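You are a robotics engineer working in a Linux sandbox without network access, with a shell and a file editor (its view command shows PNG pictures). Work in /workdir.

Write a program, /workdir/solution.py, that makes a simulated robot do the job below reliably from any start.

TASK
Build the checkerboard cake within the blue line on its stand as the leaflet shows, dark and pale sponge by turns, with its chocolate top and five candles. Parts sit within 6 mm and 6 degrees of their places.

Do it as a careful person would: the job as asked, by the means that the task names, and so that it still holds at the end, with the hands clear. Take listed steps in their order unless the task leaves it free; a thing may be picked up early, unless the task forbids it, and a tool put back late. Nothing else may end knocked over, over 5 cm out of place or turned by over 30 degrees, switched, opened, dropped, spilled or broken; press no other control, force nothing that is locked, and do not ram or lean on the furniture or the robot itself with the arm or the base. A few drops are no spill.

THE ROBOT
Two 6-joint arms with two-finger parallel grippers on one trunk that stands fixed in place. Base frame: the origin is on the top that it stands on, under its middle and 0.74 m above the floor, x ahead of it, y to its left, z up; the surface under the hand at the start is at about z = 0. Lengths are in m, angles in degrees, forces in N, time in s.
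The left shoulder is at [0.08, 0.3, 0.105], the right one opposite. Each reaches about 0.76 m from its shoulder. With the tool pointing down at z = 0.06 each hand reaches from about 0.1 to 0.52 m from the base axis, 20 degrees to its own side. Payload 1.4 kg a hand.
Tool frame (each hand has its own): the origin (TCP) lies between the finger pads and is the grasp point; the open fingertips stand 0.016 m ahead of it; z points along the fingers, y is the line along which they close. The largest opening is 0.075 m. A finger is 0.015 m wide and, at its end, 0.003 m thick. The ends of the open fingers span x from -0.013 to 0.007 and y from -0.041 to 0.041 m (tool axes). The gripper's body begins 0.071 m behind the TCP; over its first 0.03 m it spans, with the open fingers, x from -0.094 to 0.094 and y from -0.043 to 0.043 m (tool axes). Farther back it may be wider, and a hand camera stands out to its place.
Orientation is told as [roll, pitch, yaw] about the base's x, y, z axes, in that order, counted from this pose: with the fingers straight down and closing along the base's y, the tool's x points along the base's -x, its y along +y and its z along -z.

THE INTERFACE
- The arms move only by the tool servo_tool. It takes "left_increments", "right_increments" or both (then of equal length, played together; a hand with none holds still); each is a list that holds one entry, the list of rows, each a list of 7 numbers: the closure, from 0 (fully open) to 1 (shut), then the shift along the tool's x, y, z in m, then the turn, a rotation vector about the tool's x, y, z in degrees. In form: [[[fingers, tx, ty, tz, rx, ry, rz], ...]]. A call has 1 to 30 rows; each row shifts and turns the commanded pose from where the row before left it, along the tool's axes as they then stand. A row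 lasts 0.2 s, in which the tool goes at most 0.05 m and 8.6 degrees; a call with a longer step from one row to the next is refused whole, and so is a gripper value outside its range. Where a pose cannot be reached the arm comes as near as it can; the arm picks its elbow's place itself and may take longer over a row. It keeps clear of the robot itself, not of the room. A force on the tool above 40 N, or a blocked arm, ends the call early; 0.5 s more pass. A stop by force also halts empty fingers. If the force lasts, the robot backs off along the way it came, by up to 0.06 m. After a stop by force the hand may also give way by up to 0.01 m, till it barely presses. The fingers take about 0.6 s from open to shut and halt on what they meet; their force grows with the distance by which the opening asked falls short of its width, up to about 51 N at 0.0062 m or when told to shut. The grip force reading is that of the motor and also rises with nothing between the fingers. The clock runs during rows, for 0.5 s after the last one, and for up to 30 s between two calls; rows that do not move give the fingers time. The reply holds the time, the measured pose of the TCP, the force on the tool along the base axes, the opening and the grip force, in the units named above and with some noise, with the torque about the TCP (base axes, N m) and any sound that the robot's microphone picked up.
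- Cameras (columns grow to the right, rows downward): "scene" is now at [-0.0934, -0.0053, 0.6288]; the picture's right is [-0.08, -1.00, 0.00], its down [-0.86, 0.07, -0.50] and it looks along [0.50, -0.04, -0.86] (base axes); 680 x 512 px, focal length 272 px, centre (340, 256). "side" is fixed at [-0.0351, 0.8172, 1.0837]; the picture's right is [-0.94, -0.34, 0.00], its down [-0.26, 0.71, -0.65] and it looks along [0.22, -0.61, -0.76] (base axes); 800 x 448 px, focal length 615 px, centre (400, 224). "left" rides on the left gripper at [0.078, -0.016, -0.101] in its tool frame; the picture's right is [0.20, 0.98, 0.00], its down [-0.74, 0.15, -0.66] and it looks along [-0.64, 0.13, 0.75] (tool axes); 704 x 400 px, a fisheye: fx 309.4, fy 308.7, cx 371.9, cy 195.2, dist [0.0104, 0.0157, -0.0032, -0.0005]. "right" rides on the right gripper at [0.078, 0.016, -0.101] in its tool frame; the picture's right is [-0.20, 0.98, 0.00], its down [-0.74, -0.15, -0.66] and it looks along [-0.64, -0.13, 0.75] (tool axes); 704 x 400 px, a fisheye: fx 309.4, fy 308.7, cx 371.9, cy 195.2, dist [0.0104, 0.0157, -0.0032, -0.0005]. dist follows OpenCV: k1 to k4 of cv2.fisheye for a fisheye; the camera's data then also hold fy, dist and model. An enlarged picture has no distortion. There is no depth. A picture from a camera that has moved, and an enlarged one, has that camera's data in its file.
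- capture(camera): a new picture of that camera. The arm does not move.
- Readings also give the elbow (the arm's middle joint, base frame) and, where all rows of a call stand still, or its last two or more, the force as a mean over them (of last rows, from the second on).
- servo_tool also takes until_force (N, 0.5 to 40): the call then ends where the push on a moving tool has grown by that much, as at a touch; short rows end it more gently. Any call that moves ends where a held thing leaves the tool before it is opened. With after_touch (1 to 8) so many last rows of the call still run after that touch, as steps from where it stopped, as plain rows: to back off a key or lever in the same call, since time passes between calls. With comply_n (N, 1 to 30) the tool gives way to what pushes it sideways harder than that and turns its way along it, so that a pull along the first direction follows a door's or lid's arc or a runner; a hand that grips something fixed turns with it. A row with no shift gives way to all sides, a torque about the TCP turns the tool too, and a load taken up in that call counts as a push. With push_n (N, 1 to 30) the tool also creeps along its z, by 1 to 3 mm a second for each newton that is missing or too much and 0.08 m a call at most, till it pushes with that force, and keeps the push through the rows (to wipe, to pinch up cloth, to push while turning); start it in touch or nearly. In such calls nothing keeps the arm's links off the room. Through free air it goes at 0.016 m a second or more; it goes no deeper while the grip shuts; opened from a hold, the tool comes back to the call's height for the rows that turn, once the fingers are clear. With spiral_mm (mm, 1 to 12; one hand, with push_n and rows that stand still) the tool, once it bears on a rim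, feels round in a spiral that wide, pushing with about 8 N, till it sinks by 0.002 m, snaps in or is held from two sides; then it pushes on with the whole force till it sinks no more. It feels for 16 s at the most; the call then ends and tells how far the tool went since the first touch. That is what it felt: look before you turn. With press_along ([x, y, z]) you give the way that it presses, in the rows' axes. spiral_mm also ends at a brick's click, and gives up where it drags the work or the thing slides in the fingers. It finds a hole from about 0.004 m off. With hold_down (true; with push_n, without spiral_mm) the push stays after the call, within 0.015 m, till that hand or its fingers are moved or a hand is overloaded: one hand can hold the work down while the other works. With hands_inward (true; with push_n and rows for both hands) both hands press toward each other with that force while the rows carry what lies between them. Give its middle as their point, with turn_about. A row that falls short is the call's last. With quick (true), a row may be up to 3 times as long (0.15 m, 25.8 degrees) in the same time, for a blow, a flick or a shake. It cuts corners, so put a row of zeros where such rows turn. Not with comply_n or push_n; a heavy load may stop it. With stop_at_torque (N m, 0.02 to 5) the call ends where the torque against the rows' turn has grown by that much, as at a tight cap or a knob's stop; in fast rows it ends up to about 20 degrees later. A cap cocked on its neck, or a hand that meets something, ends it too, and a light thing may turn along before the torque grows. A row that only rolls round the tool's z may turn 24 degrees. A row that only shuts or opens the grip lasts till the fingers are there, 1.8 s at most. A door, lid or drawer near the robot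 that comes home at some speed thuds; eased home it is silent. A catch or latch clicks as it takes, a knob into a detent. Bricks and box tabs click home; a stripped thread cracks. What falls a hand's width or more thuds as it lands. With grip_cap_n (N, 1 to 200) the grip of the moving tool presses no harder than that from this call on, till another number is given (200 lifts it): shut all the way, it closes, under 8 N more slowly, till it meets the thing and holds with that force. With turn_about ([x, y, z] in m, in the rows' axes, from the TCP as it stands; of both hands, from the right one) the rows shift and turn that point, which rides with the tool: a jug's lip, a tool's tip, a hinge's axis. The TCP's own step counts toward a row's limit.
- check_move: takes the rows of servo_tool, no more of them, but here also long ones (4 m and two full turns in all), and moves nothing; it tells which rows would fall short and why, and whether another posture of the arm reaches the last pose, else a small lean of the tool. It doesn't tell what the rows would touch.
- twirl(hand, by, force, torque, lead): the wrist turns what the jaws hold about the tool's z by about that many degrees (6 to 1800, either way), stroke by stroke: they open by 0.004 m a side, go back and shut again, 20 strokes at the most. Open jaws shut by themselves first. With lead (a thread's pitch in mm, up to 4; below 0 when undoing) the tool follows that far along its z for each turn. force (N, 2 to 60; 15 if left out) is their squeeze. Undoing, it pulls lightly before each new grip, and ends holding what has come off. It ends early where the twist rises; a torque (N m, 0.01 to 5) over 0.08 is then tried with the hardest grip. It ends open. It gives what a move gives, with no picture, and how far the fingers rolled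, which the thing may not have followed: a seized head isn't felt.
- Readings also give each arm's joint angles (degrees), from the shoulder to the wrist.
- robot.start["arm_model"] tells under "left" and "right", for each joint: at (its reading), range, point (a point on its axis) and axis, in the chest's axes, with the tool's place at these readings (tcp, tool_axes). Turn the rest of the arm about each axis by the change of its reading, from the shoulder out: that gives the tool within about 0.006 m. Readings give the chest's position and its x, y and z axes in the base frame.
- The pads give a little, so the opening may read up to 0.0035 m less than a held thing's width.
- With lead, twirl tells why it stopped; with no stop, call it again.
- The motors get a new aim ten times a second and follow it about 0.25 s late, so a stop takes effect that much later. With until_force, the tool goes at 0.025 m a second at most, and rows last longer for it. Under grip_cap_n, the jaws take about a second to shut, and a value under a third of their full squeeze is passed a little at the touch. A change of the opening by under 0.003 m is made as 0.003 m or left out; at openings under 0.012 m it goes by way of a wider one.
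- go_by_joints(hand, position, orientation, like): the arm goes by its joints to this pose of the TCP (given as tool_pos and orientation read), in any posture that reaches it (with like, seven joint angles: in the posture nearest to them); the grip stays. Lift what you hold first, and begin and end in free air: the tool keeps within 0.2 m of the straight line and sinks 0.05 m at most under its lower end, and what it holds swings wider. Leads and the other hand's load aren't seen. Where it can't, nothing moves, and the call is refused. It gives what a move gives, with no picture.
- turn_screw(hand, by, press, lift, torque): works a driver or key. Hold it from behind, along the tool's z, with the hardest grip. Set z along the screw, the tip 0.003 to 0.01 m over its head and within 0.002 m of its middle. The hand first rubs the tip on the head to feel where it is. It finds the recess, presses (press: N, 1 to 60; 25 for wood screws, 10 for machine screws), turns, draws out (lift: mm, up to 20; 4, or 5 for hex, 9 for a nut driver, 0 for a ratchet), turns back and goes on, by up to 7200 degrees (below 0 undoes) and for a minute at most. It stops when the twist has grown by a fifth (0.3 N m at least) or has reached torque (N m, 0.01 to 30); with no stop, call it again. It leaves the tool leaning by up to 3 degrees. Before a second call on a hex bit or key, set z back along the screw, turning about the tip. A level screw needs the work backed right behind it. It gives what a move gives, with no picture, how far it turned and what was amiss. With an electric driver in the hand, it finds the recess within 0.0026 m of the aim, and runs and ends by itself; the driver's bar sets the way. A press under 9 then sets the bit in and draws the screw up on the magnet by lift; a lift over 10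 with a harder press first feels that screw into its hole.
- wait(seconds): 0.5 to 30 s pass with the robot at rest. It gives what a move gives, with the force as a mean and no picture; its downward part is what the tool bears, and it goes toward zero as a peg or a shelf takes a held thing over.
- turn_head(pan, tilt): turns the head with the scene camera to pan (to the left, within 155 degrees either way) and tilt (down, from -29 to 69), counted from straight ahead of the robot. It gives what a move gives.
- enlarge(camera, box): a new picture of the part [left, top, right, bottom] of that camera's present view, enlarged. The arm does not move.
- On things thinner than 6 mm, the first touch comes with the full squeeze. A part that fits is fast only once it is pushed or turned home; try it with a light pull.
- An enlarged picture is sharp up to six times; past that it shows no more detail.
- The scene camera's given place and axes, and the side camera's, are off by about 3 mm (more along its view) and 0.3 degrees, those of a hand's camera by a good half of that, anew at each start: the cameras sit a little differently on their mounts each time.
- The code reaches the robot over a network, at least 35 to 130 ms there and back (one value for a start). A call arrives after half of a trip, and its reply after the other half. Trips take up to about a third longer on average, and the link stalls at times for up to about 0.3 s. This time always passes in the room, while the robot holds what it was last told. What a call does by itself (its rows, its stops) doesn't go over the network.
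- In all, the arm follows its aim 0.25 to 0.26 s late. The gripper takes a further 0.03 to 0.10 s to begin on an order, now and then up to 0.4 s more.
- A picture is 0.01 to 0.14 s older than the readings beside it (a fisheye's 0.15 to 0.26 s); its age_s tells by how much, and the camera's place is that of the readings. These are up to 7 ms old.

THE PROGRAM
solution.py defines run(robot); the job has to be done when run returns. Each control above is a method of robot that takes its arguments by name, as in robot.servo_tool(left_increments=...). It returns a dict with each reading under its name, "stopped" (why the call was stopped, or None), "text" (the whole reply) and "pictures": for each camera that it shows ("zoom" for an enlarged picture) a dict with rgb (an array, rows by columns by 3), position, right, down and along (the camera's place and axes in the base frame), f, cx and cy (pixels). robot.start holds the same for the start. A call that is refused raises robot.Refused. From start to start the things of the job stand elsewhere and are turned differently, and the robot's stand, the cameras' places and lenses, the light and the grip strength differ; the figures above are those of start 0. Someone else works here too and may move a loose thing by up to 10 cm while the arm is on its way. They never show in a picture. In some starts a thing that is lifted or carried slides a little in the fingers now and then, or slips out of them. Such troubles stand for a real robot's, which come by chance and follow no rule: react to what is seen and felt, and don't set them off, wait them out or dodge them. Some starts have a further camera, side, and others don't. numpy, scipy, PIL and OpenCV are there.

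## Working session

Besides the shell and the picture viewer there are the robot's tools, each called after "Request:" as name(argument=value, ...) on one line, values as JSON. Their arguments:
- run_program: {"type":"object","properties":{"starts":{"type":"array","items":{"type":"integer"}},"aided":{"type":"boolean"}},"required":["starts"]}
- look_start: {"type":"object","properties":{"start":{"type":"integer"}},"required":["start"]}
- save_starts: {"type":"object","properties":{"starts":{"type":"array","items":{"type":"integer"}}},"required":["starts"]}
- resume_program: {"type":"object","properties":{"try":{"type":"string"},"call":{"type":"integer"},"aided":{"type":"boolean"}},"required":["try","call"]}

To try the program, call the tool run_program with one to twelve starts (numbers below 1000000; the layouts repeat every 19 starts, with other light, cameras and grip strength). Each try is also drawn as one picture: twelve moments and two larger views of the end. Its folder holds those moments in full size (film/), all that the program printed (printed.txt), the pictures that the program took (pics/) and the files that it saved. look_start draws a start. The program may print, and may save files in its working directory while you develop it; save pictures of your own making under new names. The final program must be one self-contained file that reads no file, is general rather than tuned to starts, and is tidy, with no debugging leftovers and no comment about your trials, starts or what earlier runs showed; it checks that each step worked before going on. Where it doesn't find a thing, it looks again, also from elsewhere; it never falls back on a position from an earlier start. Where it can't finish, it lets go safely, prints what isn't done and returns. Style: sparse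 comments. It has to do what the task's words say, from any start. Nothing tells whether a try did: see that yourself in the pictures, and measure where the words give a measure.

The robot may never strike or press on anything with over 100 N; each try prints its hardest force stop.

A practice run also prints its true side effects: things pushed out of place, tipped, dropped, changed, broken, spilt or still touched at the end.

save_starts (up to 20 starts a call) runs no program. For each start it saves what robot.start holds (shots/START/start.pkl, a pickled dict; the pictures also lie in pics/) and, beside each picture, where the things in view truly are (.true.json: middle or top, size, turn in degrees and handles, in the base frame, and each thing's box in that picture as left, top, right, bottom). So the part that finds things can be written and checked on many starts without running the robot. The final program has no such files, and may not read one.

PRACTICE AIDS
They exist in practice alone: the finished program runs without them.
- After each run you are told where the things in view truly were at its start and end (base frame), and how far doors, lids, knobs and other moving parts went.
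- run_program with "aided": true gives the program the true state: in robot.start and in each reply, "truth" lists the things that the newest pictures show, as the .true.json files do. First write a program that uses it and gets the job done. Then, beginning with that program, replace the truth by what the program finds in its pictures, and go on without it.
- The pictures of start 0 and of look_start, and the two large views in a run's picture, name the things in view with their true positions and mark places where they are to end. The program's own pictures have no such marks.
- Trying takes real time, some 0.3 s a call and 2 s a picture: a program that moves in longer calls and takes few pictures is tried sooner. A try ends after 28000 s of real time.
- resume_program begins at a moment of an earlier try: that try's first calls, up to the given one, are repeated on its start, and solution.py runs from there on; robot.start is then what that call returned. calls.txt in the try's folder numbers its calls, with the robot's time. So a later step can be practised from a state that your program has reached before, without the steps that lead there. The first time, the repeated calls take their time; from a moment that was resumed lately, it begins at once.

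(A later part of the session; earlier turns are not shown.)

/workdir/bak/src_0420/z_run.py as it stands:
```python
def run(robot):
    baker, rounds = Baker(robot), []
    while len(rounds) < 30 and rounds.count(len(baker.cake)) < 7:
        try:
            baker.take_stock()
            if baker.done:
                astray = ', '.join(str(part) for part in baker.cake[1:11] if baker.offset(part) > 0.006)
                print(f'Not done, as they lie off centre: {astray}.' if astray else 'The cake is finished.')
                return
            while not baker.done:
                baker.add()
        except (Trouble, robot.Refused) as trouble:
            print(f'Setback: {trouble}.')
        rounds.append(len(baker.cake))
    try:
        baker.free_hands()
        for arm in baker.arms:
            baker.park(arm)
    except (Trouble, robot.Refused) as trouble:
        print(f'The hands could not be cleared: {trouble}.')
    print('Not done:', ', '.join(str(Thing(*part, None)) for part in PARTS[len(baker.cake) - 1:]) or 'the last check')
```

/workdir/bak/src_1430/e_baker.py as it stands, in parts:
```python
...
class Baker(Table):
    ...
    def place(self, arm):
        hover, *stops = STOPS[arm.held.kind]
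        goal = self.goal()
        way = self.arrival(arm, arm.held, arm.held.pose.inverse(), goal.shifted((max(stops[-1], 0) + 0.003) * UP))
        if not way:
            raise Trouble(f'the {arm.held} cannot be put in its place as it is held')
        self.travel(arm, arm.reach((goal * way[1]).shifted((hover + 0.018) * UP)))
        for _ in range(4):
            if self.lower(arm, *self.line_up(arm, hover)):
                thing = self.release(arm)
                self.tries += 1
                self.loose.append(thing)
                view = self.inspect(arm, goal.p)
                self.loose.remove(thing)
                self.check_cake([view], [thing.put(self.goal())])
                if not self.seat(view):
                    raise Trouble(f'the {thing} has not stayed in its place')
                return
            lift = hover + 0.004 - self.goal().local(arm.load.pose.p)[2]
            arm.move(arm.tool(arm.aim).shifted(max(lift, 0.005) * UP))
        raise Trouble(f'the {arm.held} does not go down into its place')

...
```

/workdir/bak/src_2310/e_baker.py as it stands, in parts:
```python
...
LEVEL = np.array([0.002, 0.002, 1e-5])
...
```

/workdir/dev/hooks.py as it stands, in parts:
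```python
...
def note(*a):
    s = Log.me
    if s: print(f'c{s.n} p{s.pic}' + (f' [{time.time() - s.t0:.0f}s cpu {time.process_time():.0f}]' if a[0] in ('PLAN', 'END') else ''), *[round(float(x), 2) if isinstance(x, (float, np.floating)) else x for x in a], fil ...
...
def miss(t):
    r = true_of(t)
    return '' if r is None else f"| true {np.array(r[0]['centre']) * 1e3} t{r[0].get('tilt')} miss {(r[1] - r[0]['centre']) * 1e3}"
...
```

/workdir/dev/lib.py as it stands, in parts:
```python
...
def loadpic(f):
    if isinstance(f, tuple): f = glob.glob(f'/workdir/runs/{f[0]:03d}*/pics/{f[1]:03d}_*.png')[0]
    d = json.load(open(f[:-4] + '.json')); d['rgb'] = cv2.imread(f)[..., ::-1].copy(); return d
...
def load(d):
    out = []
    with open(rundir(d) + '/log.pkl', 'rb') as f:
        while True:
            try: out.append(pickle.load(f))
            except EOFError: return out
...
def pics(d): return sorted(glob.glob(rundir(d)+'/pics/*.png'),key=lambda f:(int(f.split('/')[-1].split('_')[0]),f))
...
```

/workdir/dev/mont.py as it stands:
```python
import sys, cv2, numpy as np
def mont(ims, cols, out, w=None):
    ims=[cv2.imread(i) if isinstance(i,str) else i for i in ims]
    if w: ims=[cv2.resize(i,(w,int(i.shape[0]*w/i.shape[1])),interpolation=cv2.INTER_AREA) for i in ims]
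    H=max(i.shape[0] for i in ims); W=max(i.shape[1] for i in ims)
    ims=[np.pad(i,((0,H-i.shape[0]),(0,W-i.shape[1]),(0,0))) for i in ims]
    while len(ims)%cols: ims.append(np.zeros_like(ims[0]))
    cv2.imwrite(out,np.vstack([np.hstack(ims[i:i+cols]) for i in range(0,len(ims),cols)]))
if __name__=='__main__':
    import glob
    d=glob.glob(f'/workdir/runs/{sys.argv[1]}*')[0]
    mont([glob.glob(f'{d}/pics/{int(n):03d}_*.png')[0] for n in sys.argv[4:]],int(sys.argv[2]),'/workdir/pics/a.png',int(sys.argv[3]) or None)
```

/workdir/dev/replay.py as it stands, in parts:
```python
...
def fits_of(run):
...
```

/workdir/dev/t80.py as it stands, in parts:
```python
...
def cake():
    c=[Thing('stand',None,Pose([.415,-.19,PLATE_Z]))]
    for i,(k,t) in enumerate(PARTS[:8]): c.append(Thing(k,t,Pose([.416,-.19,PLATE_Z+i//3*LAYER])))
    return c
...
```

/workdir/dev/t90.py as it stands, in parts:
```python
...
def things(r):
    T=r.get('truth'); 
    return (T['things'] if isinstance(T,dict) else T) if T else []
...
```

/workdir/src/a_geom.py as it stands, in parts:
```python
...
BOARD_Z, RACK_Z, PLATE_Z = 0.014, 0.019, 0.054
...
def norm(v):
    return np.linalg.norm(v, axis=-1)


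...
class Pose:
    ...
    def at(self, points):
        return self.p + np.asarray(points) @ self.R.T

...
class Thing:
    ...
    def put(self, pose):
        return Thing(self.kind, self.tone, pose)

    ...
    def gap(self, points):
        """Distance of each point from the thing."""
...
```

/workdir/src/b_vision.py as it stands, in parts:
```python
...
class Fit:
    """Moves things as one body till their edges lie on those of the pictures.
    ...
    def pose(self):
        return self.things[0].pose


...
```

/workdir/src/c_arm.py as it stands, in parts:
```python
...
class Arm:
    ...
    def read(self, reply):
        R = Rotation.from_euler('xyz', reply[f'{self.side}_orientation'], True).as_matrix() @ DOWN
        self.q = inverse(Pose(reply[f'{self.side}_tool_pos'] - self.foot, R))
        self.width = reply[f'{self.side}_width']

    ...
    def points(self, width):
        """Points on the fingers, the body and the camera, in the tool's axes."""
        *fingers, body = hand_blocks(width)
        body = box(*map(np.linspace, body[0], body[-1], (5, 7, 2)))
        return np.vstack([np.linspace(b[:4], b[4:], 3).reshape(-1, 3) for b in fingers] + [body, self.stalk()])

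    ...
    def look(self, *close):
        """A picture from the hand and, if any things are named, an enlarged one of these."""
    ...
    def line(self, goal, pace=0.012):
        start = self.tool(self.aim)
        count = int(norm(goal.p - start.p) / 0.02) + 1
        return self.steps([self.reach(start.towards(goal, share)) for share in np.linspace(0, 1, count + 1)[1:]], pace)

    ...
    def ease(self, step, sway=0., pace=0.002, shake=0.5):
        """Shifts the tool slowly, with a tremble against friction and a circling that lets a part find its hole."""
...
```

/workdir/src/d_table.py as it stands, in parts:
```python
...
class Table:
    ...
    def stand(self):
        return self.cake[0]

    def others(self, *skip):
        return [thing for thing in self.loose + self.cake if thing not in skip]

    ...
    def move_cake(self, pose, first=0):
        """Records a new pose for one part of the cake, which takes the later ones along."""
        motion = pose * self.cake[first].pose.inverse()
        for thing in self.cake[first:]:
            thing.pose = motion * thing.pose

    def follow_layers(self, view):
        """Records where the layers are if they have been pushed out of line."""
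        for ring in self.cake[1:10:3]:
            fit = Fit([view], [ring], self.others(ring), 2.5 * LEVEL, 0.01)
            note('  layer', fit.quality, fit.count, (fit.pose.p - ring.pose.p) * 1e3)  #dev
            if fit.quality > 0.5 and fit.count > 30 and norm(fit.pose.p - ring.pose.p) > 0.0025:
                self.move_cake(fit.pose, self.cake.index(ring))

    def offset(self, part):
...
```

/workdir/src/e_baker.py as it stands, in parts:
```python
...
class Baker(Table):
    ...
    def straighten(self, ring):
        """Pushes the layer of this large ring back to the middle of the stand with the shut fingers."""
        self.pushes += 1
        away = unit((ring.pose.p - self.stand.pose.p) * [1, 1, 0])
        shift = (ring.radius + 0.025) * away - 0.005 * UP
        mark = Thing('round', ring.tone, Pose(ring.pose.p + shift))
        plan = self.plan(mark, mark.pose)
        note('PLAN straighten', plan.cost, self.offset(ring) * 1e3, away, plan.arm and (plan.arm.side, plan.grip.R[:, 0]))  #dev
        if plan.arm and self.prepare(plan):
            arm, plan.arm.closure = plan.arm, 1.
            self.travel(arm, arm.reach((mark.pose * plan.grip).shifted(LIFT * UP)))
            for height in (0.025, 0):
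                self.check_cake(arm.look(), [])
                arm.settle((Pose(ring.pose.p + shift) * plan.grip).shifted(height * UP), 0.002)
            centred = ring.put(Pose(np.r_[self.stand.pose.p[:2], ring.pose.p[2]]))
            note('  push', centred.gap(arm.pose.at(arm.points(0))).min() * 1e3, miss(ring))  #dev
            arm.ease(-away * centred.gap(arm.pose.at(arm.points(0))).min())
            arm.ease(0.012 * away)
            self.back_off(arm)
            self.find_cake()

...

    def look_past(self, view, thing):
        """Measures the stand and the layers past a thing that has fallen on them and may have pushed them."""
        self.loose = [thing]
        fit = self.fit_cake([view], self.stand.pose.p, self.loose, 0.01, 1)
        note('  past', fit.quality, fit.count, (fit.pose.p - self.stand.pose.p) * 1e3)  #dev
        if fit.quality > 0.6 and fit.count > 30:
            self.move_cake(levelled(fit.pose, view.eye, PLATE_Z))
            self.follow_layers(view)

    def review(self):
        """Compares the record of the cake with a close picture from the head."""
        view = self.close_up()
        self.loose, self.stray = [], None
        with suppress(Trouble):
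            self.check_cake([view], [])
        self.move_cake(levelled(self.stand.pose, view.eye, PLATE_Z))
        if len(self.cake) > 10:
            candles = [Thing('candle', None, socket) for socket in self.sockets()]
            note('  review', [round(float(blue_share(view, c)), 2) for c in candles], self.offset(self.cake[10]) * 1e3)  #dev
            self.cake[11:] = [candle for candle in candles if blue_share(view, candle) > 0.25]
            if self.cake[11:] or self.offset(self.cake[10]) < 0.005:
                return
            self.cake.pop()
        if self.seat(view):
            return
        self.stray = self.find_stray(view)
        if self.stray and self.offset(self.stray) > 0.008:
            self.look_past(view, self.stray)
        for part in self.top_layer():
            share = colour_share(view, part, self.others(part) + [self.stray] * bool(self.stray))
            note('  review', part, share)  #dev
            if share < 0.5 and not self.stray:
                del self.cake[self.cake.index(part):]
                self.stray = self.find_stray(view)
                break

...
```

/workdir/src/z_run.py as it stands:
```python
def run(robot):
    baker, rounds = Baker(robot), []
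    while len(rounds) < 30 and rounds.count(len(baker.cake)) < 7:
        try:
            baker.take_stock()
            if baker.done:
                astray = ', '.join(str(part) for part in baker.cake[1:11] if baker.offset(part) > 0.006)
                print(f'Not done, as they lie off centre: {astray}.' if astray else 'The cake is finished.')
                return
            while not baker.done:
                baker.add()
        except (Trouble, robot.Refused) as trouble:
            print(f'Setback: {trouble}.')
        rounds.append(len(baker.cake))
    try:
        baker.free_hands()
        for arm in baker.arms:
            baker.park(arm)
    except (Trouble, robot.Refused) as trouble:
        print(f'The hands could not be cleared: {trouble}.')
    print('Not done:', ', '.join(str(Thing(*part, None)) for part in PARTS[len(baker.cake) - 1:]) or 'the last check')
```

```bash
cd /workdir && grep -v "candle?\|learn\|    off\|eased" runs/055*/notes.txt | cut -c1-200 | head -150
```

```text
c9 p5   stand 0.25 68.86 [ 405.1 -118.4   78.2] | true [ 417. -120.   34.] t0 miss [-11.9   1.4  24.2]
c11 p6   stand 0.0 0 [ 422. -120.   54.] | true [ 417. -120.   34.] t0 miss [5. 0. 0.]
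c13 p7   stand 0.52 34.0 [ 421.4 -124.8   58.8] | true [ 417. -120.   34.] t0 miss [ 4.5 -4.9  4.8]
c15 p8   stand 0.0 0 [ 422. -120.   54.] | true [ 417. -120.   34.] t0 miss [5. 0. 0.]
c19 p9   stand 0.24 66.67 [ 404.9 -118.4   78.6] | true [ 417. -120.   34.] t0 miss [-12.1   1.4  24.6]
c21 p10   stand 0.0 0 [ 422. -120.   54.] | true [ 417. -120.   34.] t0 miss [5. 0. 0.]
c23 p11   stand 0.52 34.0 [ 421.5 -124.9   58.8] | true [ 417. -120.   34.] t0 miss [ 4.5 -4.9  4.8]
c25 p12   stand 0.0 0 [ 422. -120.   54.] | true [ 417. -120.   34.] t0 miss [5. 0. 0.]
c29 p13   stand 0.32 67.59 [ 420.9 -120.1   57. ] | true [ 417. -120.   34.] t0 miss [ 3.9 -0.   3. ]
c31 p14   stand 0.0 0 [ 422. -120.   54.] | true [ 417. -120.   34.] t0 miss [5. 0. 0.]
c33 p15   stand 0.67 31.93 [ 421.8 -120.2   55. ] | true [ 417. -120.   34.] t0 miss [ 4.8 -0.2  1. ]
c35 p16   stand 0.0 0 [ 422. -120.   54.] | true [ 417. -120.   34.] t0 miss [5. 0. 0.]
c39 p17   stray? 0.93 136.34 [-3.3 16.2  5.2] 0.15 | true [ 417. -104.   93.] t0 miss [1.7 0.2 5.2]
c41 p18   cake 0.27 64.0 [-1.3 -0.3  2.2] [0.1 0.1] [1.6 0.5 2.6] | true [ 417. -120.   34.] t0 miss [ 3.7 -0.4  2.2]
c41 p18   seat 0.78 113.92 [ 0.6 15.5  1. ] 0.96 [100.] | true [ 417. -104.   93.] t0 miss [ 5.4 -0.5  1. ]
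c41 p18   stray? 0.94 137.43 [-3.2 16.2  5.2] 0.15 | true [ 417. -104.   93.] t0 miss [1.7 0.2 5.2]
c41 p18   past 0.84 61.0 [-1.8 -0.1  3.2]
c41 p18   layer 0.84 47.0 [ 2.  -5.8  0. ]
c41 p18   review dark large ring 0.92
c41 p18   review pale small ring 1.0
c41 p18   review dark round 1.0
c43 p19 survey [ 0.3 -0.1  0. ] 3 65.88
c45 p20 survey [0.3 0.2 0. ] 2 65.88
c47 p21 survey [ 0.3 -0.4  0. ] 1 92.51
c50 p22 survey [ 0.3 -0.4  0. ] 0 92.51
c51 p22   pale large ring [ 423.4 -104.6   80. ] 0.0 | true [ 417. -104.   93.] t0 miss [ 6.4 -0.6  0. ]
c51 p22   dark round [ 484.5 -309.    14. ] 0.0 | true [ 477. -306.   27.] t0 miss [ 7.5 -3.   0. ]
c51 p22   dark top [ 447.3 -453.1   14. ] 0.0 | true [ 442. -450.   26.] t0 miss [ 5.3 -3.1  0. ]
c51 p22   dark large ring [461.3 242.5  14. ] 0.0 | true [454. 240.  27.] t0 miss [7.3 2.5 0. ]
c51 p22   pale round [ 390.7 -286.6   20.2] 5.17 | true [ 390. -287.   27.] t0 miss [-0.4  0.9  6.2]
c51 p22   pale small ring [ 194.6 -498.6   14.1] 12.66 | true [ 190. -498.   23.] t13 miss [ 1.8 -0.5  3.8]
c51 p22   candle [ 248.5 -220.7   19. ] 0.0 | true [ 244. -220.   54.] t0 miss [ 4.5 -0.7  0. ]
c51 p22   candle [ 250.  -175.7   19. ] 0.0 | true [ 244. -175.   54.] t0 miss [ 6.  -0.7  0. ]
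c51 p22   candle [251.5 -40.7  19. ] 0.0 | true [244. -40.  54.] t0 miss [ 7.5 -0.7  0. ]
c51 p22   candle [ 250.  -130.7   19. ] 0.0 | true [ 244. -130.   54.] t0 miss [ 6.  -0.7  0. ]
c51 p22   candle [251.5 -85.7  19. ] 0.0 | true [244. -85.  54.] t0 miss [ 7.5 -0.7  0. ]
c51 p22   dark small ring [ 192.2 -360.8   16.8] 11.95 | true [ 189. -362.   22.] t12 miss [0.5 1.2 7.5]
c51 p22 [132s cpu 9] PLAN pale large ring right 1.02 lean 12.0  None
c63 p28   tips [-0.3 -0.1 -1.4] [np.float64(0.05), np.float64(0.05)]
c63 p28 calibrated right [ 0.8 -0.2 -0.3 -0.9 -2.2  1.   0.5  1.7  0.4]
c63 p28 [179s cpu 13] PLAN pale large ring right 0.03 lean 12.0  None
c66 p29   stand 0.49 113.71 [ 421.5 -120.2   56.4] | true [ 417. -120.   34.] t0 miss [ 4.6 -0.3  2.4]
c67 p30   locate pale large ring 0.96 123.48 [ 0.3 -0.7  0.8] [ 0.3 -0.1] [0.1 0.1 0.2] | true [ 417. -104.   93.] t0 miss [ 6.8 -1.3  0.8]
c69 p31   locate pale large ring 0.98 121.88 [-0.3  0.9  0.3] [ 0.2 -0.2] [0.1 0.1 0.2] | true [ 417. -104.   93.] t0 miss [ 6.5 -0.4  1.1]
c72 p32   locate pale large ring 0.93 113.32 [0.2 0.4 0.2] [ 0.1 -0.2] [0.1 0.1 0.1] | true [ 417. -104.   93.] t0 miss [ 6.7 -0.   1.3]
c75 p32   gripped 20.4 4.8
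c77 p33   slid? 0.95 99.27 [(np.float64(0.96), 100), (np.float64(0.31), 34), (np.float64(0.16), 11), (np.float64(0.16), 5), (np.float64(0.23), 5), (np.float64(0.25), 5)]
c77 p33   held 0.95 99.27 [-6.2 -1.8  1.5] [ 0.3 -1.4] [0.4 0.3 0.4] 20.4 0.83 | true [ 423. -103.  124.] t1 miss [ 7.2 -0.6  0.2]
c77 p33   slid -1.22 0.81
c79 p34   held 0.98 125.97 [ 1.   0.3 -0.5] [0.1 1.2] [0.3 0.1 0.3] 20.4 0.83 | true [357.  66.  48.] t2 miss [5.1 1.9 4.5]
c83 p34 PLAN straighten 2.39 6.18 [ 0.3 -0.9  0. ] ('right', array([-0.7,  0.7, -0.2]))
c85 p35   cake 1.0 38.0 [ 1.7 -1.1 -0.3] [ 0. -0.] [0.4 0.5 0.7] | true [ 417. -120.   34.] t0 miss [ 7.5 -1.7 -0.3]
c87 p36   cake 0.97 37.0 [-0.5  1.4  0. ] [-0. -0.] [0.4 0.5 0.7] | true [ 417. -120.   34.] t0 miss [ 7.  -0.4 -0.3]
c88 p36   push 21.24 | true [ 420. -125.   67.] t0 miss [ 6.  -1.2 -0.3]
c94 p37   stand 0.79 189.0 [ 419.3 -118.4   59.1] | true [ 417. -120.   34.] t0 miss [2.3 1.8 5.1]
c94 p37   layer 0.71 108.0 [ 0.6 -0.   0. ]
c94 p37 PLAN straighten 2.4 6.18 [ 0.3 -0.9  0. ] ('right', array([-0.7,  0.7, -0.2]))
c96 p38   cake 1.0 36.0 [-0.6  0.2 -0.6] [ 0. -0.] [0.4 0.5 0.8] | true [ 417. -120.   34.] t0 miss [ 6.2  0.9 -0.6]
c98 p39   cake 0.95 37.0 [ 0.2 -0.1  0.2] [-0. -0.] [0.4 0.5 0.6] | true [ 417. -120.   34.] t0 miss [ 6.4  0.8 -0.4]
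c99 p39   push 20.99 | true [ 419. -124.   67.] t0 miss [ 6.4 -1.  -0.4]
c105 p40   stand 0.63 149.0 [ 421.4 -118.3   57. ] | true [ 417. -120.   34.] t0 miss [4.3 2.  3. ]
c105 p40   layer 0.65 98.0 [ 0.3 -0.1  0. ]
c105 p40 PLAN straighten 2.4 6.18 [ 0.3 -0.9  0. ] ('right', array([-0.7,  0.7, -0.2]))
c107 p41   cake 1.0 36.0 [-0.8  0.9 -0.4] [ 0. -0.] [0.4 0.5 0.8] | true [ 417. -120.   34.] t0 miss [ 6.1  2.2 -0.4]
c109 p42   cake 1.0 39.0 [ 0.1 -0.6  0.3] [ 0. -0.] [0.5 0.5 0.6] | true [ 417. -120.   34.] t0 miss [ 6.2  1.6 -0.1]
c110 p42   push 21.44 | true [ 419. -123.   67.] t0 miss [ 6.2 -1.3 -0.1]
c116 p43   stand 0.6 143.0 [ 418.6 -116.    59.2] | true [ 417. -120.   34.] t0 miss [1.5 4.  5.2]
c116 p43   layer 0.59 89.0 [ 0.4 -0.4  0. ]
c116 p43 PLAN straighten 2.41 6.18 [ 0.3 -0.9  0. ] ('right', array([-0.7,  0.7, -0.2]))
c118 p44   cake 1.0 36.0 [-0.6  0.2 -0.6] [ 0. -0.] [0.4 0.5 0.8] | true [ 417. -120.   34.] t0 miss [ 5.5  3.3 -0.6]
c120 p45   cake 1.0 39.0 [ 0.5 -0.1  0.4] [ 0. -0.] [0.5 0.5 0.6] | true [ 417. -120.   34.] t0 miss [ 6.   3.1 -0.2]
c121 p45   push 21.58 | true [ 419. -122.   67.] t0 miss [ 6.  -0.7 -0.2]
c127 p46   stand 0.61 144.0 [ 418.4 -115.4   58.8] | true [ 417. -120.   34.] t0 miss [1.3 4.5 4.8]
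c127 p46   layer 0.71 107.0 [ 0.2 -0.2  0. ]
c127 p46 [431s cpu 18] PLAN pale large ring right 0.12 lean 16.0  None
c130 p47   stand 0.61 83.02 [ 414.3 -117.1   65.3] | true [ 417. -120.   34.] t0 miss [-2.8  2.9 11.3]
c131 p48   locate pale large ring 0.86 134.0 [0.1 0.3 3.7] [-0.1 -0.5] [0.1 0.1 0.2] | true [358.  67.  27.] t0 miss [5.4 1.5 3.7]
c133 p49   locate pale large ring 0.93 141.0 [0.1 0.1 0.1] [ 0.  -0.6] [0.1 0.1 0.1] | true [358.  67.  27.] t0 miss [5.5 1.5 3.8]
c135 p50   locate pale large ring 0.9 131.55 [-0.2  0.6  0.3] [ 0.2 -0.7] [0.1 0.1 0.1] | true [358.  67.  27.] t0 miss [5.3 2.  4.1]
c138 p50   gripped 18.6 6.2
c140 p51   slid? 0.99 129.0 [(np.float64(0.99), 129), (np.float64(0.45), 60), (np.float64(0.12), 15), (np.float64(0.09), 10), (np.float64(0.12), 7), (np.float64(0.15), 6)]
c140 p51   held 0.99 129.0 [-1.9 -1.8  1.4] [ 0.3 -0. ] [0.4 0.2 0.4] 18.6 0.82 | true [360.  67.  51.] t1 miss [5.6 1.1 5. ]
c140 p51   slid -1.33 2.75
c142 p52   held 0.97 112.1 [ 0.  -0.2 -0.3] [1.3 0.6] [0.4 0.2 0.4] 18.6 0.82 | true [ 415. -116.  111.] t1 miss [ 6.4 -0.6  1.8]
c142 p52   cake 0.64 34.61 [ 0.7 -0.   0.9] [0.1 0.1] [0.4 0.2 0.6] | true [ 417. -120.   34.] t0 miss [6.2 3.7 0.9]
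c142 p52  error [-2.2 -0.5 11.9] 1.31 | true rel [-2.  4. 18.] t1
c146 p53   held 0.97 94.0 [-1.  -0.6  0.5] [ 0.7 -1.2] [0.5 0.2 0.5] 18.6 0.82 | true [ 417. -117.   98.] t0 miss [ 7.2 -0.3  1.6]
c146 p53   cake 0.58 28.0 [-0.2  1.2  0.1] [ 0. -0.] [0.2 0.2 0.5] | true [ 417. -120.   34.] t0 miss [6.1 4.9 1. ]
c148 p54   cake 0.41 70.0 [-5.4 -0.2  3.7] [-0.  0.] [0.6 0.2 0.8] | true [ 417. -120.   34.] t0 miss [0.7 4.7 4.7]
c148 p54   cross 0.96 128.67 gap [-0.   0.7 -0.1 -0. ] step [ 0.3  0.6 -0.5] parallax 33.14 0.83
c148 p54  error [ 1.2 -1.3 -1.9] 1.36 | true rel [0. 3. 5.] t0
c151 p55   held 0.94 91.0 [ 0.9  0.7 -0.5] [-0.1  1. ] [0.5 0.2 0.5] 18.6 0.82 | true [ 415. -115.  100.] t2 miss [ 6.4 -0.1  1.5]
c151 p55   cake 0.54 25.0 [ 0.  -0.7 -0.2] [ 0. -0.] [0.3 0.2 0.6] | true [ 417. -120.   34.] t0 miss [6.1 4.2 0.7]
c151 p55  error [-1.4  1.1  0.3] 1.05 | true rel [-2.  5.  7.] t2
c153 p56   held 0.96 96.0 [-0.8 -0.6  0.3] [ 0.3 -1.2] [0.5 0.2 0.4] 18.6 0.81 | true [ 417. -116.   99.] t1 miss [ 6.7 -0.9  1.8]
c153 p56   cake 0.6 29.0 [-0.1  0.4  0.1] [0. 0.] [0.3 0.2 0.5] | true [ 417. -120.   34.] t0 miss [6.  4.6 0.9]
c153 p56  error [ 0.9 -0.6 -0.5] 1.2 | true rel [0. 4. 6.] t1
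c155 p57   held 0.92 76.06 [0.6 0.5 0. ] [-0.2 -0.2] [0.7 0.3 0.9] 18.6 0.82 | true [ 416. -117.   93.] t0 miss [6.6 0.9 1.5]
c155 p57   cake 0.56 28.0 [0.1 0.3 0. ] [0. 0.] [0.2 0.2 0.5] | true [ 417. -120.   34.] t0 miss [6.1 4.8 0.9]
c155 p57  down [-0.2 -0.3  1.1] 0.26 -1.0 | true rel [-1.  3.  0.] t0
c160 p58   cake 0.54 30.08 [ 2.7 -0.4 -6.7] [-0.2  0. ] [0.3 0.2 1.5] | true [ 417. -120.   34.] t0 miss [ 8.9  4.4 -5.8]
c160 p58   seat 0.51 63.93 [-0.9  2.8  0.9] 3.42 [100.] | true [ 416. -117.   93.] t0 miss [ 8.1  3.9 -4.9]
c160 p58 TROUBLE the pale large ring has not stayed in its place
c163 p59   stand 0.4 80.87 [ 435.  -121.1   38.2] | true [ 417. -120.   34.] t0 miss [ 18.1  -0.8 -15.8]
c165 p60   stand 0.0 0 [ 425.8 -115.6   48.2] | true [ 417. -120.   34.] t0 miss [ 8.8  4.4 -5.8]
c167 p61   stand 0.53 29.53 [ 423.1 -116.3   51.8] | true [ 417. -120.   34.] t0 miss [ 6.1  3.7 -2.2]
c169 p62   stand 0.0 0 [ 425.8 -115.6   48.2] | true [ 417. -120.   34.] t0 miss [ 8.8  4.4 -5.8]
c173 p63   stand 0.35 81.96 [ 421.  -120.2   56.6] | true [ 417. -120.   34.] t0 miss [ 4.  -0.3  2.6]
c175 p64   stand 0.0 0 [ 425.8 -115.6   48.2] | true [ 417. -120.   34.] t0 miss [ 8.8  4.4 -5.8]
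c177 p65   stand 0.52 29.39 [ 422.8 -116.2   52.1] | true [ 417. -120.   34.] t0 miss [ 5.8  3.8 -1.9]
c179 p66   stand 0.0 0 [ 425.8 -115.6   48.2] | true [ 417. -120.   34.] t0 miss [ 8.8  4.4 -5.8]
c183 p67   stand 0.36 80.78 [ 420.9 -120.2   56.6] | true [ 417. -120.   34.] t0 miss [ 3.9 -0.3  2.6]
c185 p68   stand 0.0 0 [ 425.8 -115.6   48.2] | true [ 417. -120.   34.] t0 miss [ 8.8  4.4 -5.8]
c187 p69   stand 0.56 28.0 [ 423.3 -116.4   51.3] | true [ 417. -120.   34.] t0 miss [ 6.3  3.6 -2.7]
c189 p70   stand 0.0 0 [ 425.8 -115.6   48.2] | true [ 417. -120.   34.] t0 miss [ 8.8  4.4 -5.8]
c193 p71   stray? 0.86 128.58 [-8.8 -0.7 11.2] 0.17 | true [ 416. -117.   93.] t0 miss [0.9 0.8 5.4]
c195 p72   cake 0.32 78.0 [-5.5 -4.5  8.3] [0.2 0. ] [0.8 0.2 1.5] | true [ 417. -120.   34.] t0 miss [ 3.3 -0.1  2.5]
c195 p72   seat 0.74 106.67 [ 0.1 -2.3  0.9] 0.97 [100.] | true [ 416. -117.   93.] t0 miss [4.8 0.2 0.9]
c195 p72   stray? 0.88 127.76 [-4.  -1.6  5.4] 0.18 | true [ 416. -117.   93.] t0 miss [0.9 0.8 5.4]
c195 p72   review dark large ring 1.0
c195 p72   review pale small ring 1.0
c195 p72   review dark round 1.0
c197 p73 survey [ 0.3 -0.1  0. ] 3 61.83
c199 p74 survey [0.3 0.2 0. ] 2 61.83
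c201 p75 survey [ 0.3 -0.4  0. ] 1 88.66
c204 p76 survey [ 0.3 -0.4  0. ] 0 88.66
c205 p76   pale large ring [ 421.7 -117.2   80. ] 0.0 | true [ 416. -117.   93.] t0 miss [ 5.7 -0.2  0. ]
c205 p76   dark round [ 484.5 -309.    14. ] 0.0 | true [ 477. -306.   27.] t0 miss [ 7.5 -3.   0. ]
c205 p76   dark top [ 447.2 -453.    14. ] 0.0 | true [ 442. -450.   26.] t0 miss [ 5.2 -3.   0. ]
c205 p76   dark large ring [461.2 242.5  14. ] 0.0 | true [454. 240.  27.] t0 miss [7.2 2.5 0. ]
c205 p76   pale round [ 395.3 -288.7   14. ] 0.0 | true [ 390. -287.   27.] t0 miss [ 5.3 -1.7 -0. ]
c205 p76   pale small ring [ 194.9 -499.1   13.3] 12.79 | true [ 190. -498.   23.] t12 miss [ 2. -1.  3.]
c205 p76   candle [ 250.  -175.6   19. ] 0.0 | true [ 244. -175.   54.] t0 miss [ 6.  -0.6  0. ]
c205 p76   candle [ 248.5 -220.6   19. ] 0.0 | true [ 244. -220.   54.] t0 miss [ 4.5 -0.6  0. ]
c205 p76   candle [ 250.  -130.6   19. ] 0.0 | true [ 244. -130.   54.] t0 miss [ 6.  -0.6  0. ]
c205 p76   candle [247.  -39.1  19. ] 0.0 | true [244. -40.  54.] t0 miss [3.  0.9 0. ]
c205 p76   candle [251.5 -85.6  19. ] 0.0 | true [244. -85.  54.] t0 miss [ 7.5 -0.6  0. ]
c205 p76   dark small ring [ 192.2 -360.7   16.6] 11.93 | true [ 189. -362.   22.] t12 miss [0.5 1.2 7.4]
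c205 p76 [628s cpu 28] PLAN pale large ring right 0.03 lean 12.0  None
c208 p77   stand 0.37 81.16 [ 421.7 -120.3   55.7] | true [ 417. -120.   34.] t0 miss [ 4.6 -0.3  1.7]
c209 p78   locate pale large ring 0.84 97.99 [0.1 0.6 0.5] [ 0. -0.] [0.2 0.1 0.3] | true [ 416. -117.   93.] t0 miss [5.8 0.4 0.5]
c211 p79   locate pale large ring 0.91 106.38 [ 0.2 -0.5  0.4] [0.1 0. ] [0.1 0.1 0.2] | true [ 416. -117.   93.] t0 miss [ 6.  -0.1  0.9]
c214 p80   locate pale large ring 0.93 108.21 [0.  0.6 0. ] [-0.  -0.1] [0.1 0.1 0.2] | true [ 416. -117.   93.] t0 miss [6.  0.5 0.9]
c217 p80   gripped 19.8 4.8
c219 p81   slid? 0.89 105.33 [(np.float64(0.91), 106), (np.float64(0.29), 35), (np.float64(0.2), 17), (np.float64(0.22), 7), (np.float64(0.2), 5), (np.float64(0.14), 3)]
c219 p81   held 0.89 105.33 [-5.  -1.9  0.6] [0.8 0.3] [0.4 0.2 0.4] 20.0 0.83 | true [ 422. -117.  120.] t1 miss [ 5.4 -0.5  1.7]
c219 p81   slid -0.99 0.29
c221 p82   held 0.9 98.0 [ 0.3 -0.5  1.7] [0.7 1.3] [0.4 0.2 0.4] 19.8 0.83 | true [ 416. -117.  110.] t2 miss [5.5 0.4 1.4]
c221 p82   cake 0.58 32.66 [ 1.6 -0.2  0.9] [ 0.1 -0.1] [0.3 0.2 0.6] | true [ 417. -120.   34.] t0 miss [5.5 5.2 0.9]
c221 p82  error [-1.3 -2.1 10.5] 1.48 | true rel [-1.  3. 17.] t2
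```

```bash
cd /workdir && python3 - <<'EOF'
def edit(f, pairs):
    s=open(f).read()
    for a,b in pairs:
        assert s.count(a)==1,(s.count(a),a); s=s.replace(a,b)
    open(f,'w').write(s)
edit('src/d_table.py',[('''        """Records where the layers are if they have been pushed out of line."""
        for ring in self.cake[1:10:3]:
            fit = Fit([view], [ring], self.others(ring), 2.5 * LEVEL, 0.01)
            note('  layer', fit.quality, fit.count, (fit.pose.p - ring.pose.p) * 1e3)  #dev
            if fit.quality > 0.5 and fit.count > 30 and norm(fit.pose.p - ring.pose.p) > 0.0025:
                self.move_cake(fit.pose, self.cake.index(ring))
''','''        """Measures the stand and the layers one by one, in case they have been pushed out of line."""
        for part in [self.stand, *self.cake[1:10:3]]:
            fit = Fit([view], [part], self.others(part), 2.5 * LEVEL, 0.01)
            note('  layer', part, fit.quality, fit.count, (fit.pose.p - part.pose.p) * 1e3)  #dev
            if fit.quality > 0.5 and fit.count > 30 and norm(fit.pose.p - part.pose.p) > 0.0025:
                self.move_cake(fit.pose, self.cake.index(part))
''')])
s=open('src/e_baker.py').read()
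old=s[s.index('    def look_past'):s.index('    def review')]
edit('src/e_baker.py',[(old,''),
('''            self.look_past(view, self.stray)
''','''            self.loose = [self.stray]
            self.follow_layers(view)
'''),
('''            centred = ring.put(Pose(np.r_[self.stand.pose.p[:2], ring.pose.p[2]]))
            note('  push', centred.gap(arm.pose.at(arm.points(0))).min() * 1e3, miss(ring))  #dev
            arm.ease(-away * centred.gap(arm.pose.at(arm.points(0))).min())
            arm.ease(0.012 * away)
''','''            for _ in range(4):
                fit = Fit(arm.look(), [ring], self.others(ring), LEVEL, 0.01)
                note('  push', fit.quality, fit.count, (fit.pose.p - self.stand.pose.p) * 1e3, miss(fit.things[0]))  #dev
                if fit.quality < 0.5:
                    break
                self.move_cake(fit.pose, self.cake.index(ring))
                left = (ring.pose.p - self.stand.pose.p) @ away
                if left < 0.0012:
                    break
                arm.ease(-away * (left + max(ring.gap(arm.pose.at(arm.points(0))).min(), 0)))
            arm.ease(0.012 * away)
''')])
EOF
cat > dev/u3.py <<'EOF'
from lib import *
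import zlib
# stand-only against joint fits on logged head pictures
out=[]
for d in sorted(glob.glob('/workdir/runs/05[015]_*')):
    log=load(d.split('/')[-1]); n=0
    for e in log:
        if e[1]=='note:fit' and np.size(e[2]['shift'])==3 and abs(e[2]['shift'][0]-0.005)<1e-9 and e[2]['things'][0][0]=='large' and abs(e[2]['things'][0][2][2]-PLATE_Z)<0.004:
            k=e[2]; num,gain,p,R,free=k['views'][0]
            f=pics(d.split('/')[-1])
            f=[x for x in f if 'zoom' in x or True]
            try: pic=loadpic(f[num-1]) if False else None
            except Exception: pass
            out.append((d,num,k))
print(len(out)); pickle.dump(out,open('/tmp/u3.pkl','wb'))
EOF
cat dev/replay.py; python3 dev/mont.py 055 2 700 $(ls runs/055*/pics/*.png | sed 's/.*\///' | sort -n | sed -n '35,38p' | cut -d_ -f1 | sed 's/^0*//'); grep -n "eased" runs/055*/notes.txt | head -5
```

```text
from m import *
def unpack(t): return Thing(t[0],t[1],Pose(t[2],t[3]))
def fits_of(run):
    L=load(run); n0=0; files=pics(run)
    for e in L:
        if e[1]=='note:fit':
            k=e[2]
            def views(k=k):
                out=[]
                for n,g,p,R,free in k['views']:
                    v=View(loadpic(files[n-1-n0]),g,Pose(p,R)); v.free=np.frombuffer(zlib.decompress(free),np.uint8).reshape(v.free.shape).copy(); out.append(v)
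                return out
            yield k['views'][0][0],views,dict(things=[unpack(t) for t in k['things']],others=[unpack(t) for t in k['others']],shift=k['shift'],tilt=k['tilt'],reaches=k['reaches'],jaws=k['jaws'] and Pose(*k['jaws']),squash=k['squash'])
if __name__=='__main__':
    run,cols,zoom=sys.argv[1],int(sys.argv[2]),float(sys.argv[3]); want=list(map(int,sys.argv[4:])); ims={}
    for n,views,kw in fits_of(run):
        if n in want:
            V=views(); f=Fit(V,**kw); print(n,f.things[0],len(f.things),'q%.2f n%d'%(f.quality,f.count),(f.pose.p-kw['things'][0].pose.p)*1e3)
            sh=[t.put(squashed(kw['jaws'],getattr(f,'squash',1))*t.pose) for t in f.things] if kw['jaws'] else f.things
            for v,i in zip(V,range(9)): ims[n,i]=draw(v,sh,kw['others'],ims.get((n,i)),zoom)
    mont(list(ims.values()),cols,'../pics/a.png')
73:c80 p34     eased [ 0.2 -1.4  1. ] [-0.1 -0.1 -0.1  0.3 -0.2 -0.1]
80:c89 p36     eased [ 0.4 -1.5 -0.7] [-0.2 -0.   0.2 -0.2 -0.1 -0.1]
81:c90 p36     eased [-0.2  0.7  0.4] [ 0.1 -0.1  0.1 -0.1  0.  -0.1]
90:c100 p39     eased [ 0.9 -1.5 -1.3] [-0.3  0.1  0.2 -0.3  0.1  0. ]
91:c101 p39     eased [-0.6  0.8 -0.4] [ 0.1 -0.1  0.3 -0.2 -0.  -0.2]
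```

View /workdir/pics/a.png

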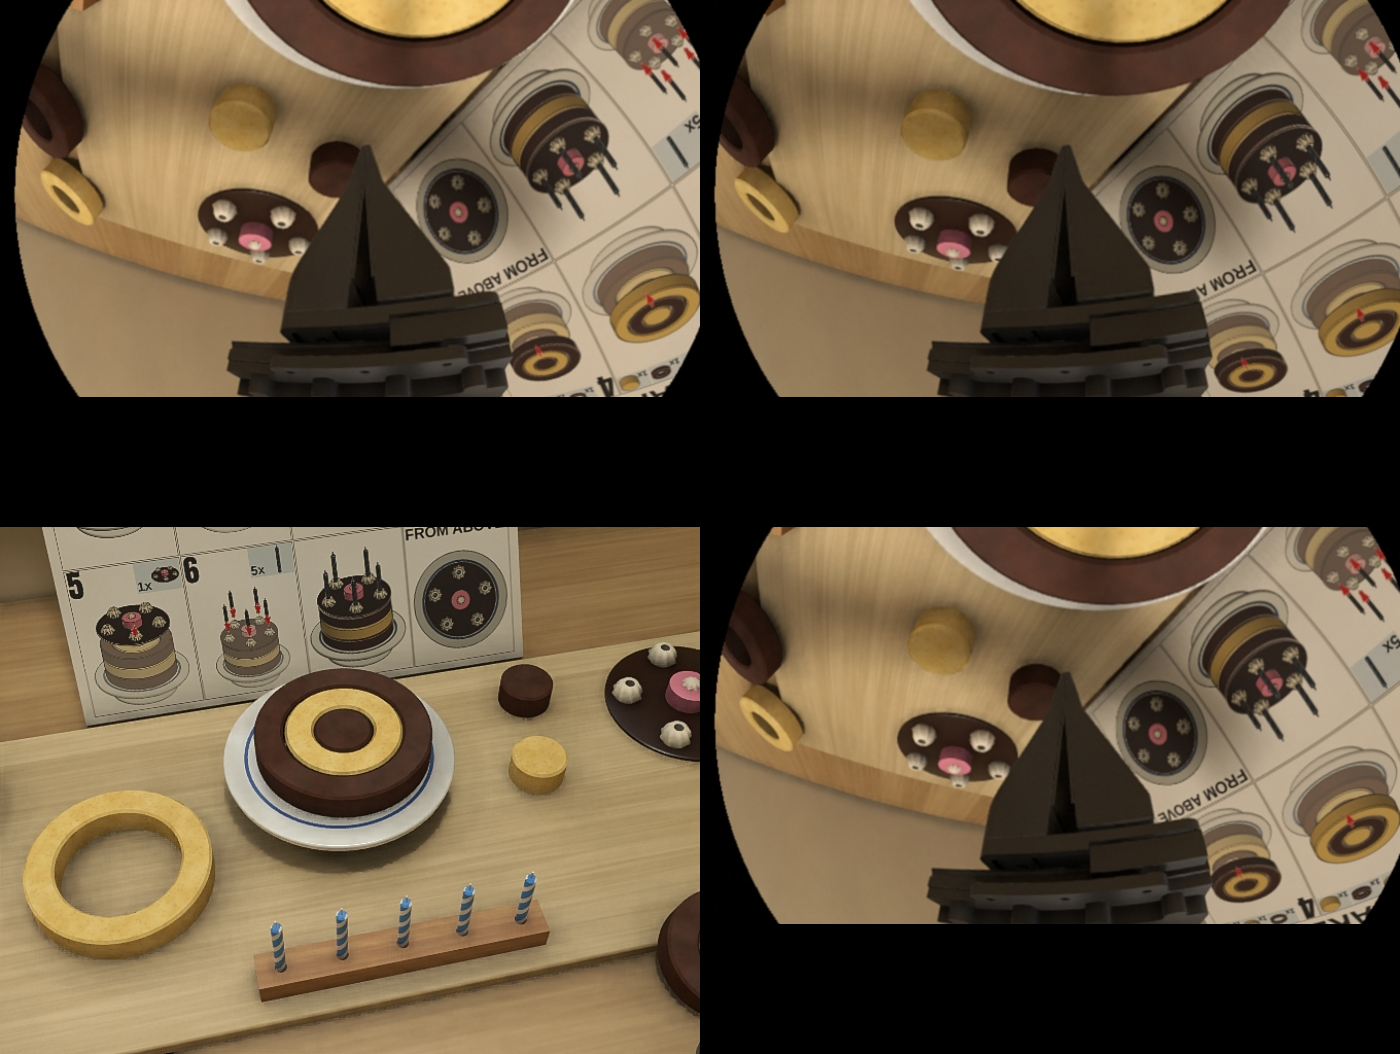

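```bash
cd /workdir/dev && cat > u3.py <<'EOF'
from replay import *
from multiprocessing import Pool
def one(run):
    out=[]
    for n,views,kw in fits_of(run):
        t=kw['things'][0]
        if np.size(kw['shift'])==3 and abs(kw['shift'][0]-0.005)<1e-9 and t.kind=='large' and abs(t.pose.p[2]-PLATE_Z)<0.004:
            V=views(); st=[o for o in kw['others'] if o.kind=='stand'][0]
            f=Fit(V,[st],[t]+[o for o in kw['others'] if o is not st],2.5*LEVEL,0.01)
            g=Fit(V,**kw)
            out.append(f"{run} p{n} n{len(kw['others'])} stand q{f.quality:.2f} c{f.count:.0f} {(f.pose.p-st.pose.p)[:2]*1e3} ring q{g.quality:.2f} c{g.count:.0f} {(g.pose.p-t.pose.p)[:2]*1e3}")
    return out
runs=[d.split('/')[-1] for d in sorted(glob.glob('/workdir/runs/05[015]_*'))]
with Pool(6) as p:
    for o in p.map(one,runs): print('\n'.join(o))
EOF
timeout 200 python3 u3.py; cd .. && python3 build.py x_fall
```

```text
050_start121 p117 n14 stand q0.95 c82 [ 0.47 -0.17] ring q0.82 c46 [ 0.38 -0.02]
050_start121 p143 n15 stand q0.96 c82 [ 0.58 -0.2 ] ring q0.83 c47 [0.53 0.02]
050_start121 p182 n14 stand q0.94 c81 [ 0.5  -0.17] ring q0.81 c45 [0.43 0.02]
050_start121 p285 n15 stand q0.95 c82 [ 0.48 -0.17] ring q0.81 c45 [0.42 0.03]
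050_start136 p77 n14 stand q0.93 c80 [0.01 0.05] ring q0.27 c41 [0.15 0.41]
050_start136 p250 n15 stand q0.94 c80 [0.01 0.05] ring q0.76 c42 [0.14 0.41]
050_start137 p82 n15 stand q0.98 c84 [-0.43 -0.05] ring q0.91 c138 [0.42 0.04]
050_start137 p276 n15 stand q0.95 c81 [-0.11 -0.03] ring q0.77 c45 [-0.38  0.08]
050_start140 p245 n15 stand q0.91 c78 [ 0.69 -0.08] ring q0.77 c42 [ 0.44 -0.28]
050_start141 p62 n14 stand q0.93 c81 [-0.21  0.1 ] ring q0.31 c47 [-0.14  0.29]
050_start141 p88 n15 stand q0.94 c81 [-0.36  0.11] ring q0.86 c48 [-0.12  0.34]
050_start141 p114 n15 stand q0.94 c80 [-0.33  0.06] ring q0.83 c46 [-0.05  0.73]
050_start141 p141 n15 stand q0.95 c82 [-0.41  0.07] ring q0.84 c47 [-0.05  0.65]
050_start141 p165 n15 stand q0.92 c79 [-0.37  0.08] ring q0.81 c45 [-0.1   0.68]
050_start141 p184 n14 stand q0.90 c78 [-0.66  0.18] ring q0.86 c48 [-0.07  0.43]
050_start141 p238 n14 stand q0.94 c80 [-0.43  0.08] ring q0.86 c48 [-0.17  0.61]
050_start141 p263 n14 stand q0.94 c80 [-0.4   0.07] ring q0.89 c50 [-0.23  0.68]
050_start141 p305 n14 stand q0.94 c80 [-0.35  0.04] ring q0.91 c49 [-0.12  0.67]
050_start141 p415 n15 stand q0.96 c79 [-0.43  0.05] ring q0.96 c49 [-0.2   0.65]
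050_start142 p88 n15 stand q0.93 c79 [-0.51  0.08] ring q0.78 c43 [-0.76  0.01]
050_start142 p260 n15 stand q0.91 c77 [-0.01 -0.05] ring q0.76 c42 [-0.29 -0.09]
050_start143 p69 n15 stand q0.90 c76 [ 0.76 -0.23] ring q0.81 c46 [ 0.69 -0.06]
050_start143 p243 n15 stand q0.91 c77 [ 0.77 -0.2 ] ring q0.81 c46 [ 0.69 -0.09]
050_start144 p58 n15 stand q0.88 c77 [ 1.81 -0.09] ring q0.52 c100 [1.26 0.55]
050_start144 p88 n15 stand q0.89 c77 [1.76 0.05] ring q0.60 c90 [2.18 0.03]
050_start144 p116 n14 stand q0.85 c74 [ 0.89 -0.05] ring q0.26 c40 [1.48 0.25]
050_start144 p175 n15 stand q0.88 c75 [ 0.85 -0.09] ring q0.74 c39 [1.54 0.18]
050_start144 p328 n15 stand q0.87 c74 [ 0.83 -0.11] ring q0.75 c40 [1.49 0.21]
050_start145 p103 n15 stand q0.80 c67 [ 1.48 -0.02] ring q0.71 c39 [2.04 0.77]
050_start145 p260 n15 stand q0.80 c67 [ 1.43 -0.02] ring q0.75 c40 [1.95 0.8 ]
050_start146 p156 n14 stand q0.89 c76 [ 0.93 -0.13] ring q0.75 c40 [0.95 0.54]
050_start146 p270 n15 stand q0.89 c75 [ 1.   -0.16] ring q0.73 c39 [1.02 0.57]
050_start147 p228 n15 stand q0.86 c72 [ 1.15 -0.46] ring q0.89 c46 [ 0.74 -0.23]
050_start154 p234 n15 stand q0.94 c79 [ 0.21 -0.04] ring q0.79 c43 [0.27 0.04]












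055_start178 p18 n4 stand q0.83 c60 [-0.57  0.09] ring q0.84 c47 [ 2.   -5.84]
055_start178 p37 n15 stand q0.96 c84 [-0.91 -1.04] ring q0.71 c108 [ 0.63 -0.01]
055_start178 p40 n15 stand q0.99 c85 [-1.04 -1.67] ring q0.65 c98 [ 0.33 -0.11]
055_start178 p43 n15 stand q0.98 c84 [-0.23 -3.62] ring q0.59 c89 [ 0.41 -0.44]
055_start178 p46 n15 stand q0.97 c85 [ 0.3  -4.33] ring q0.71 c107 [ 0.24 -0.21]
x_fall 1728 lines
```

Request:
resume_program(try="053_start178", call=146, aided=true)

```text
start 178: the program ran to its end; ended at 510 s after 138 calls; force stops 0; side effects: none; picture: runs/056_start178/film.png
truly, at the start (base frame, m): cake stand middle [0.417, -0.12, 0.034], turned -90.0 degrees; chocolate sponge round middle [0.312, -0.28, 0.027], turned -90.0 degrees; small vanilla sponge ring middle [0.19, -0.498, 0.023], turned 175.0 degrees; large chocolate sponge ring middle [0.454, 0.24, 0.027], turned -90.0 degrees; vanilla sponge round middle [0.39, -0.287, 0.027], turned 170.0 degrees; small chocolate sponge ring middle [0.19, -0.362, 0.022], turned 140.0 degrees; large vanilla sponge ring middle [0.29, 0.24, 0.027], turned -90.0 degrees; chocolate sponge round middle [0.477, -0.306, 0.027], turned 2.0 degrees; small vanilla sponge ring middle [0.292, 0.08, 0.027], turned -90.0 degrees; large chocolate sponge ring middle [0.452, 0.075, 0.027], turned -90.0 degrees; chocolate cake top middle [0.442, -0.45, 0.026], turned -90.0 degrees; birthday candle middle [0.244, -0.04, 0.054], turned -90.0 degrees; birthday candle middle [0.244, -0.085, 0.054], turned -90.0 degrees; birthday candle middle [0.244, -0.13, 0.054], turned -90.0 degrees; birthday candle middle [0.244, -0.175, 0.054], turned -90.0 degrees; birthday candle middle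 [0.244, -0.22, 0.054], turned -90.0 degrees
truly, at the end (base frame, m): cake stand middle [0.417, -0.12, 0.034], turned -90.0 degrees; chocolate sponge round middle [0.419, -0.123, 0.067], turned -43.0 degrees; small vanilla sponge ring middle [0.19, -0.498, 0.023], turned 175.0 degrees; large chocolate sponge ring middle [0.454, 0.24, 0.027], turned -90.0 degrees; vanilla sponge round middle [0.39, -0.287, 0.027], turned 169.0 degrees; small chocolate sponge ring middle [0.189, -0.362, 0.022], turned 140.0 degrees; large vanilla sponge ring middle [0.418, -0.12, 0.093], turned -133.0 degrees; chocolate sponge round middle [0.477, -0.306, 0.027], turned 2.0 degrees; small vanilla sponge ring middle [0.418, -0.123, 0.067], turned -124.0 degrees; large chocolate sponge ring middle [0.418, -0.121, 0.067], turned -102.0 degrees; chocolate cake top middle [0.442, -0.45, 0.026], turned -90.0 degrees; birthday candle middle [0.244, -0.04, 0.054], turned -90.0 degrees; birthday candle middle [0.244, -0.085, 0.054], turned -90.0 degrees; birthday candle middle [0.244, -0.13, 0.054], turned -90.0 degrees; birthday candle middle [0.244, -0.175, 0.054], turned -90.0 degrees; birthday candle middle [0.244, -0.22, 0.054], turned -90.0 degrees
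until [0.8, 0.8, 0.8, 0.7]
```

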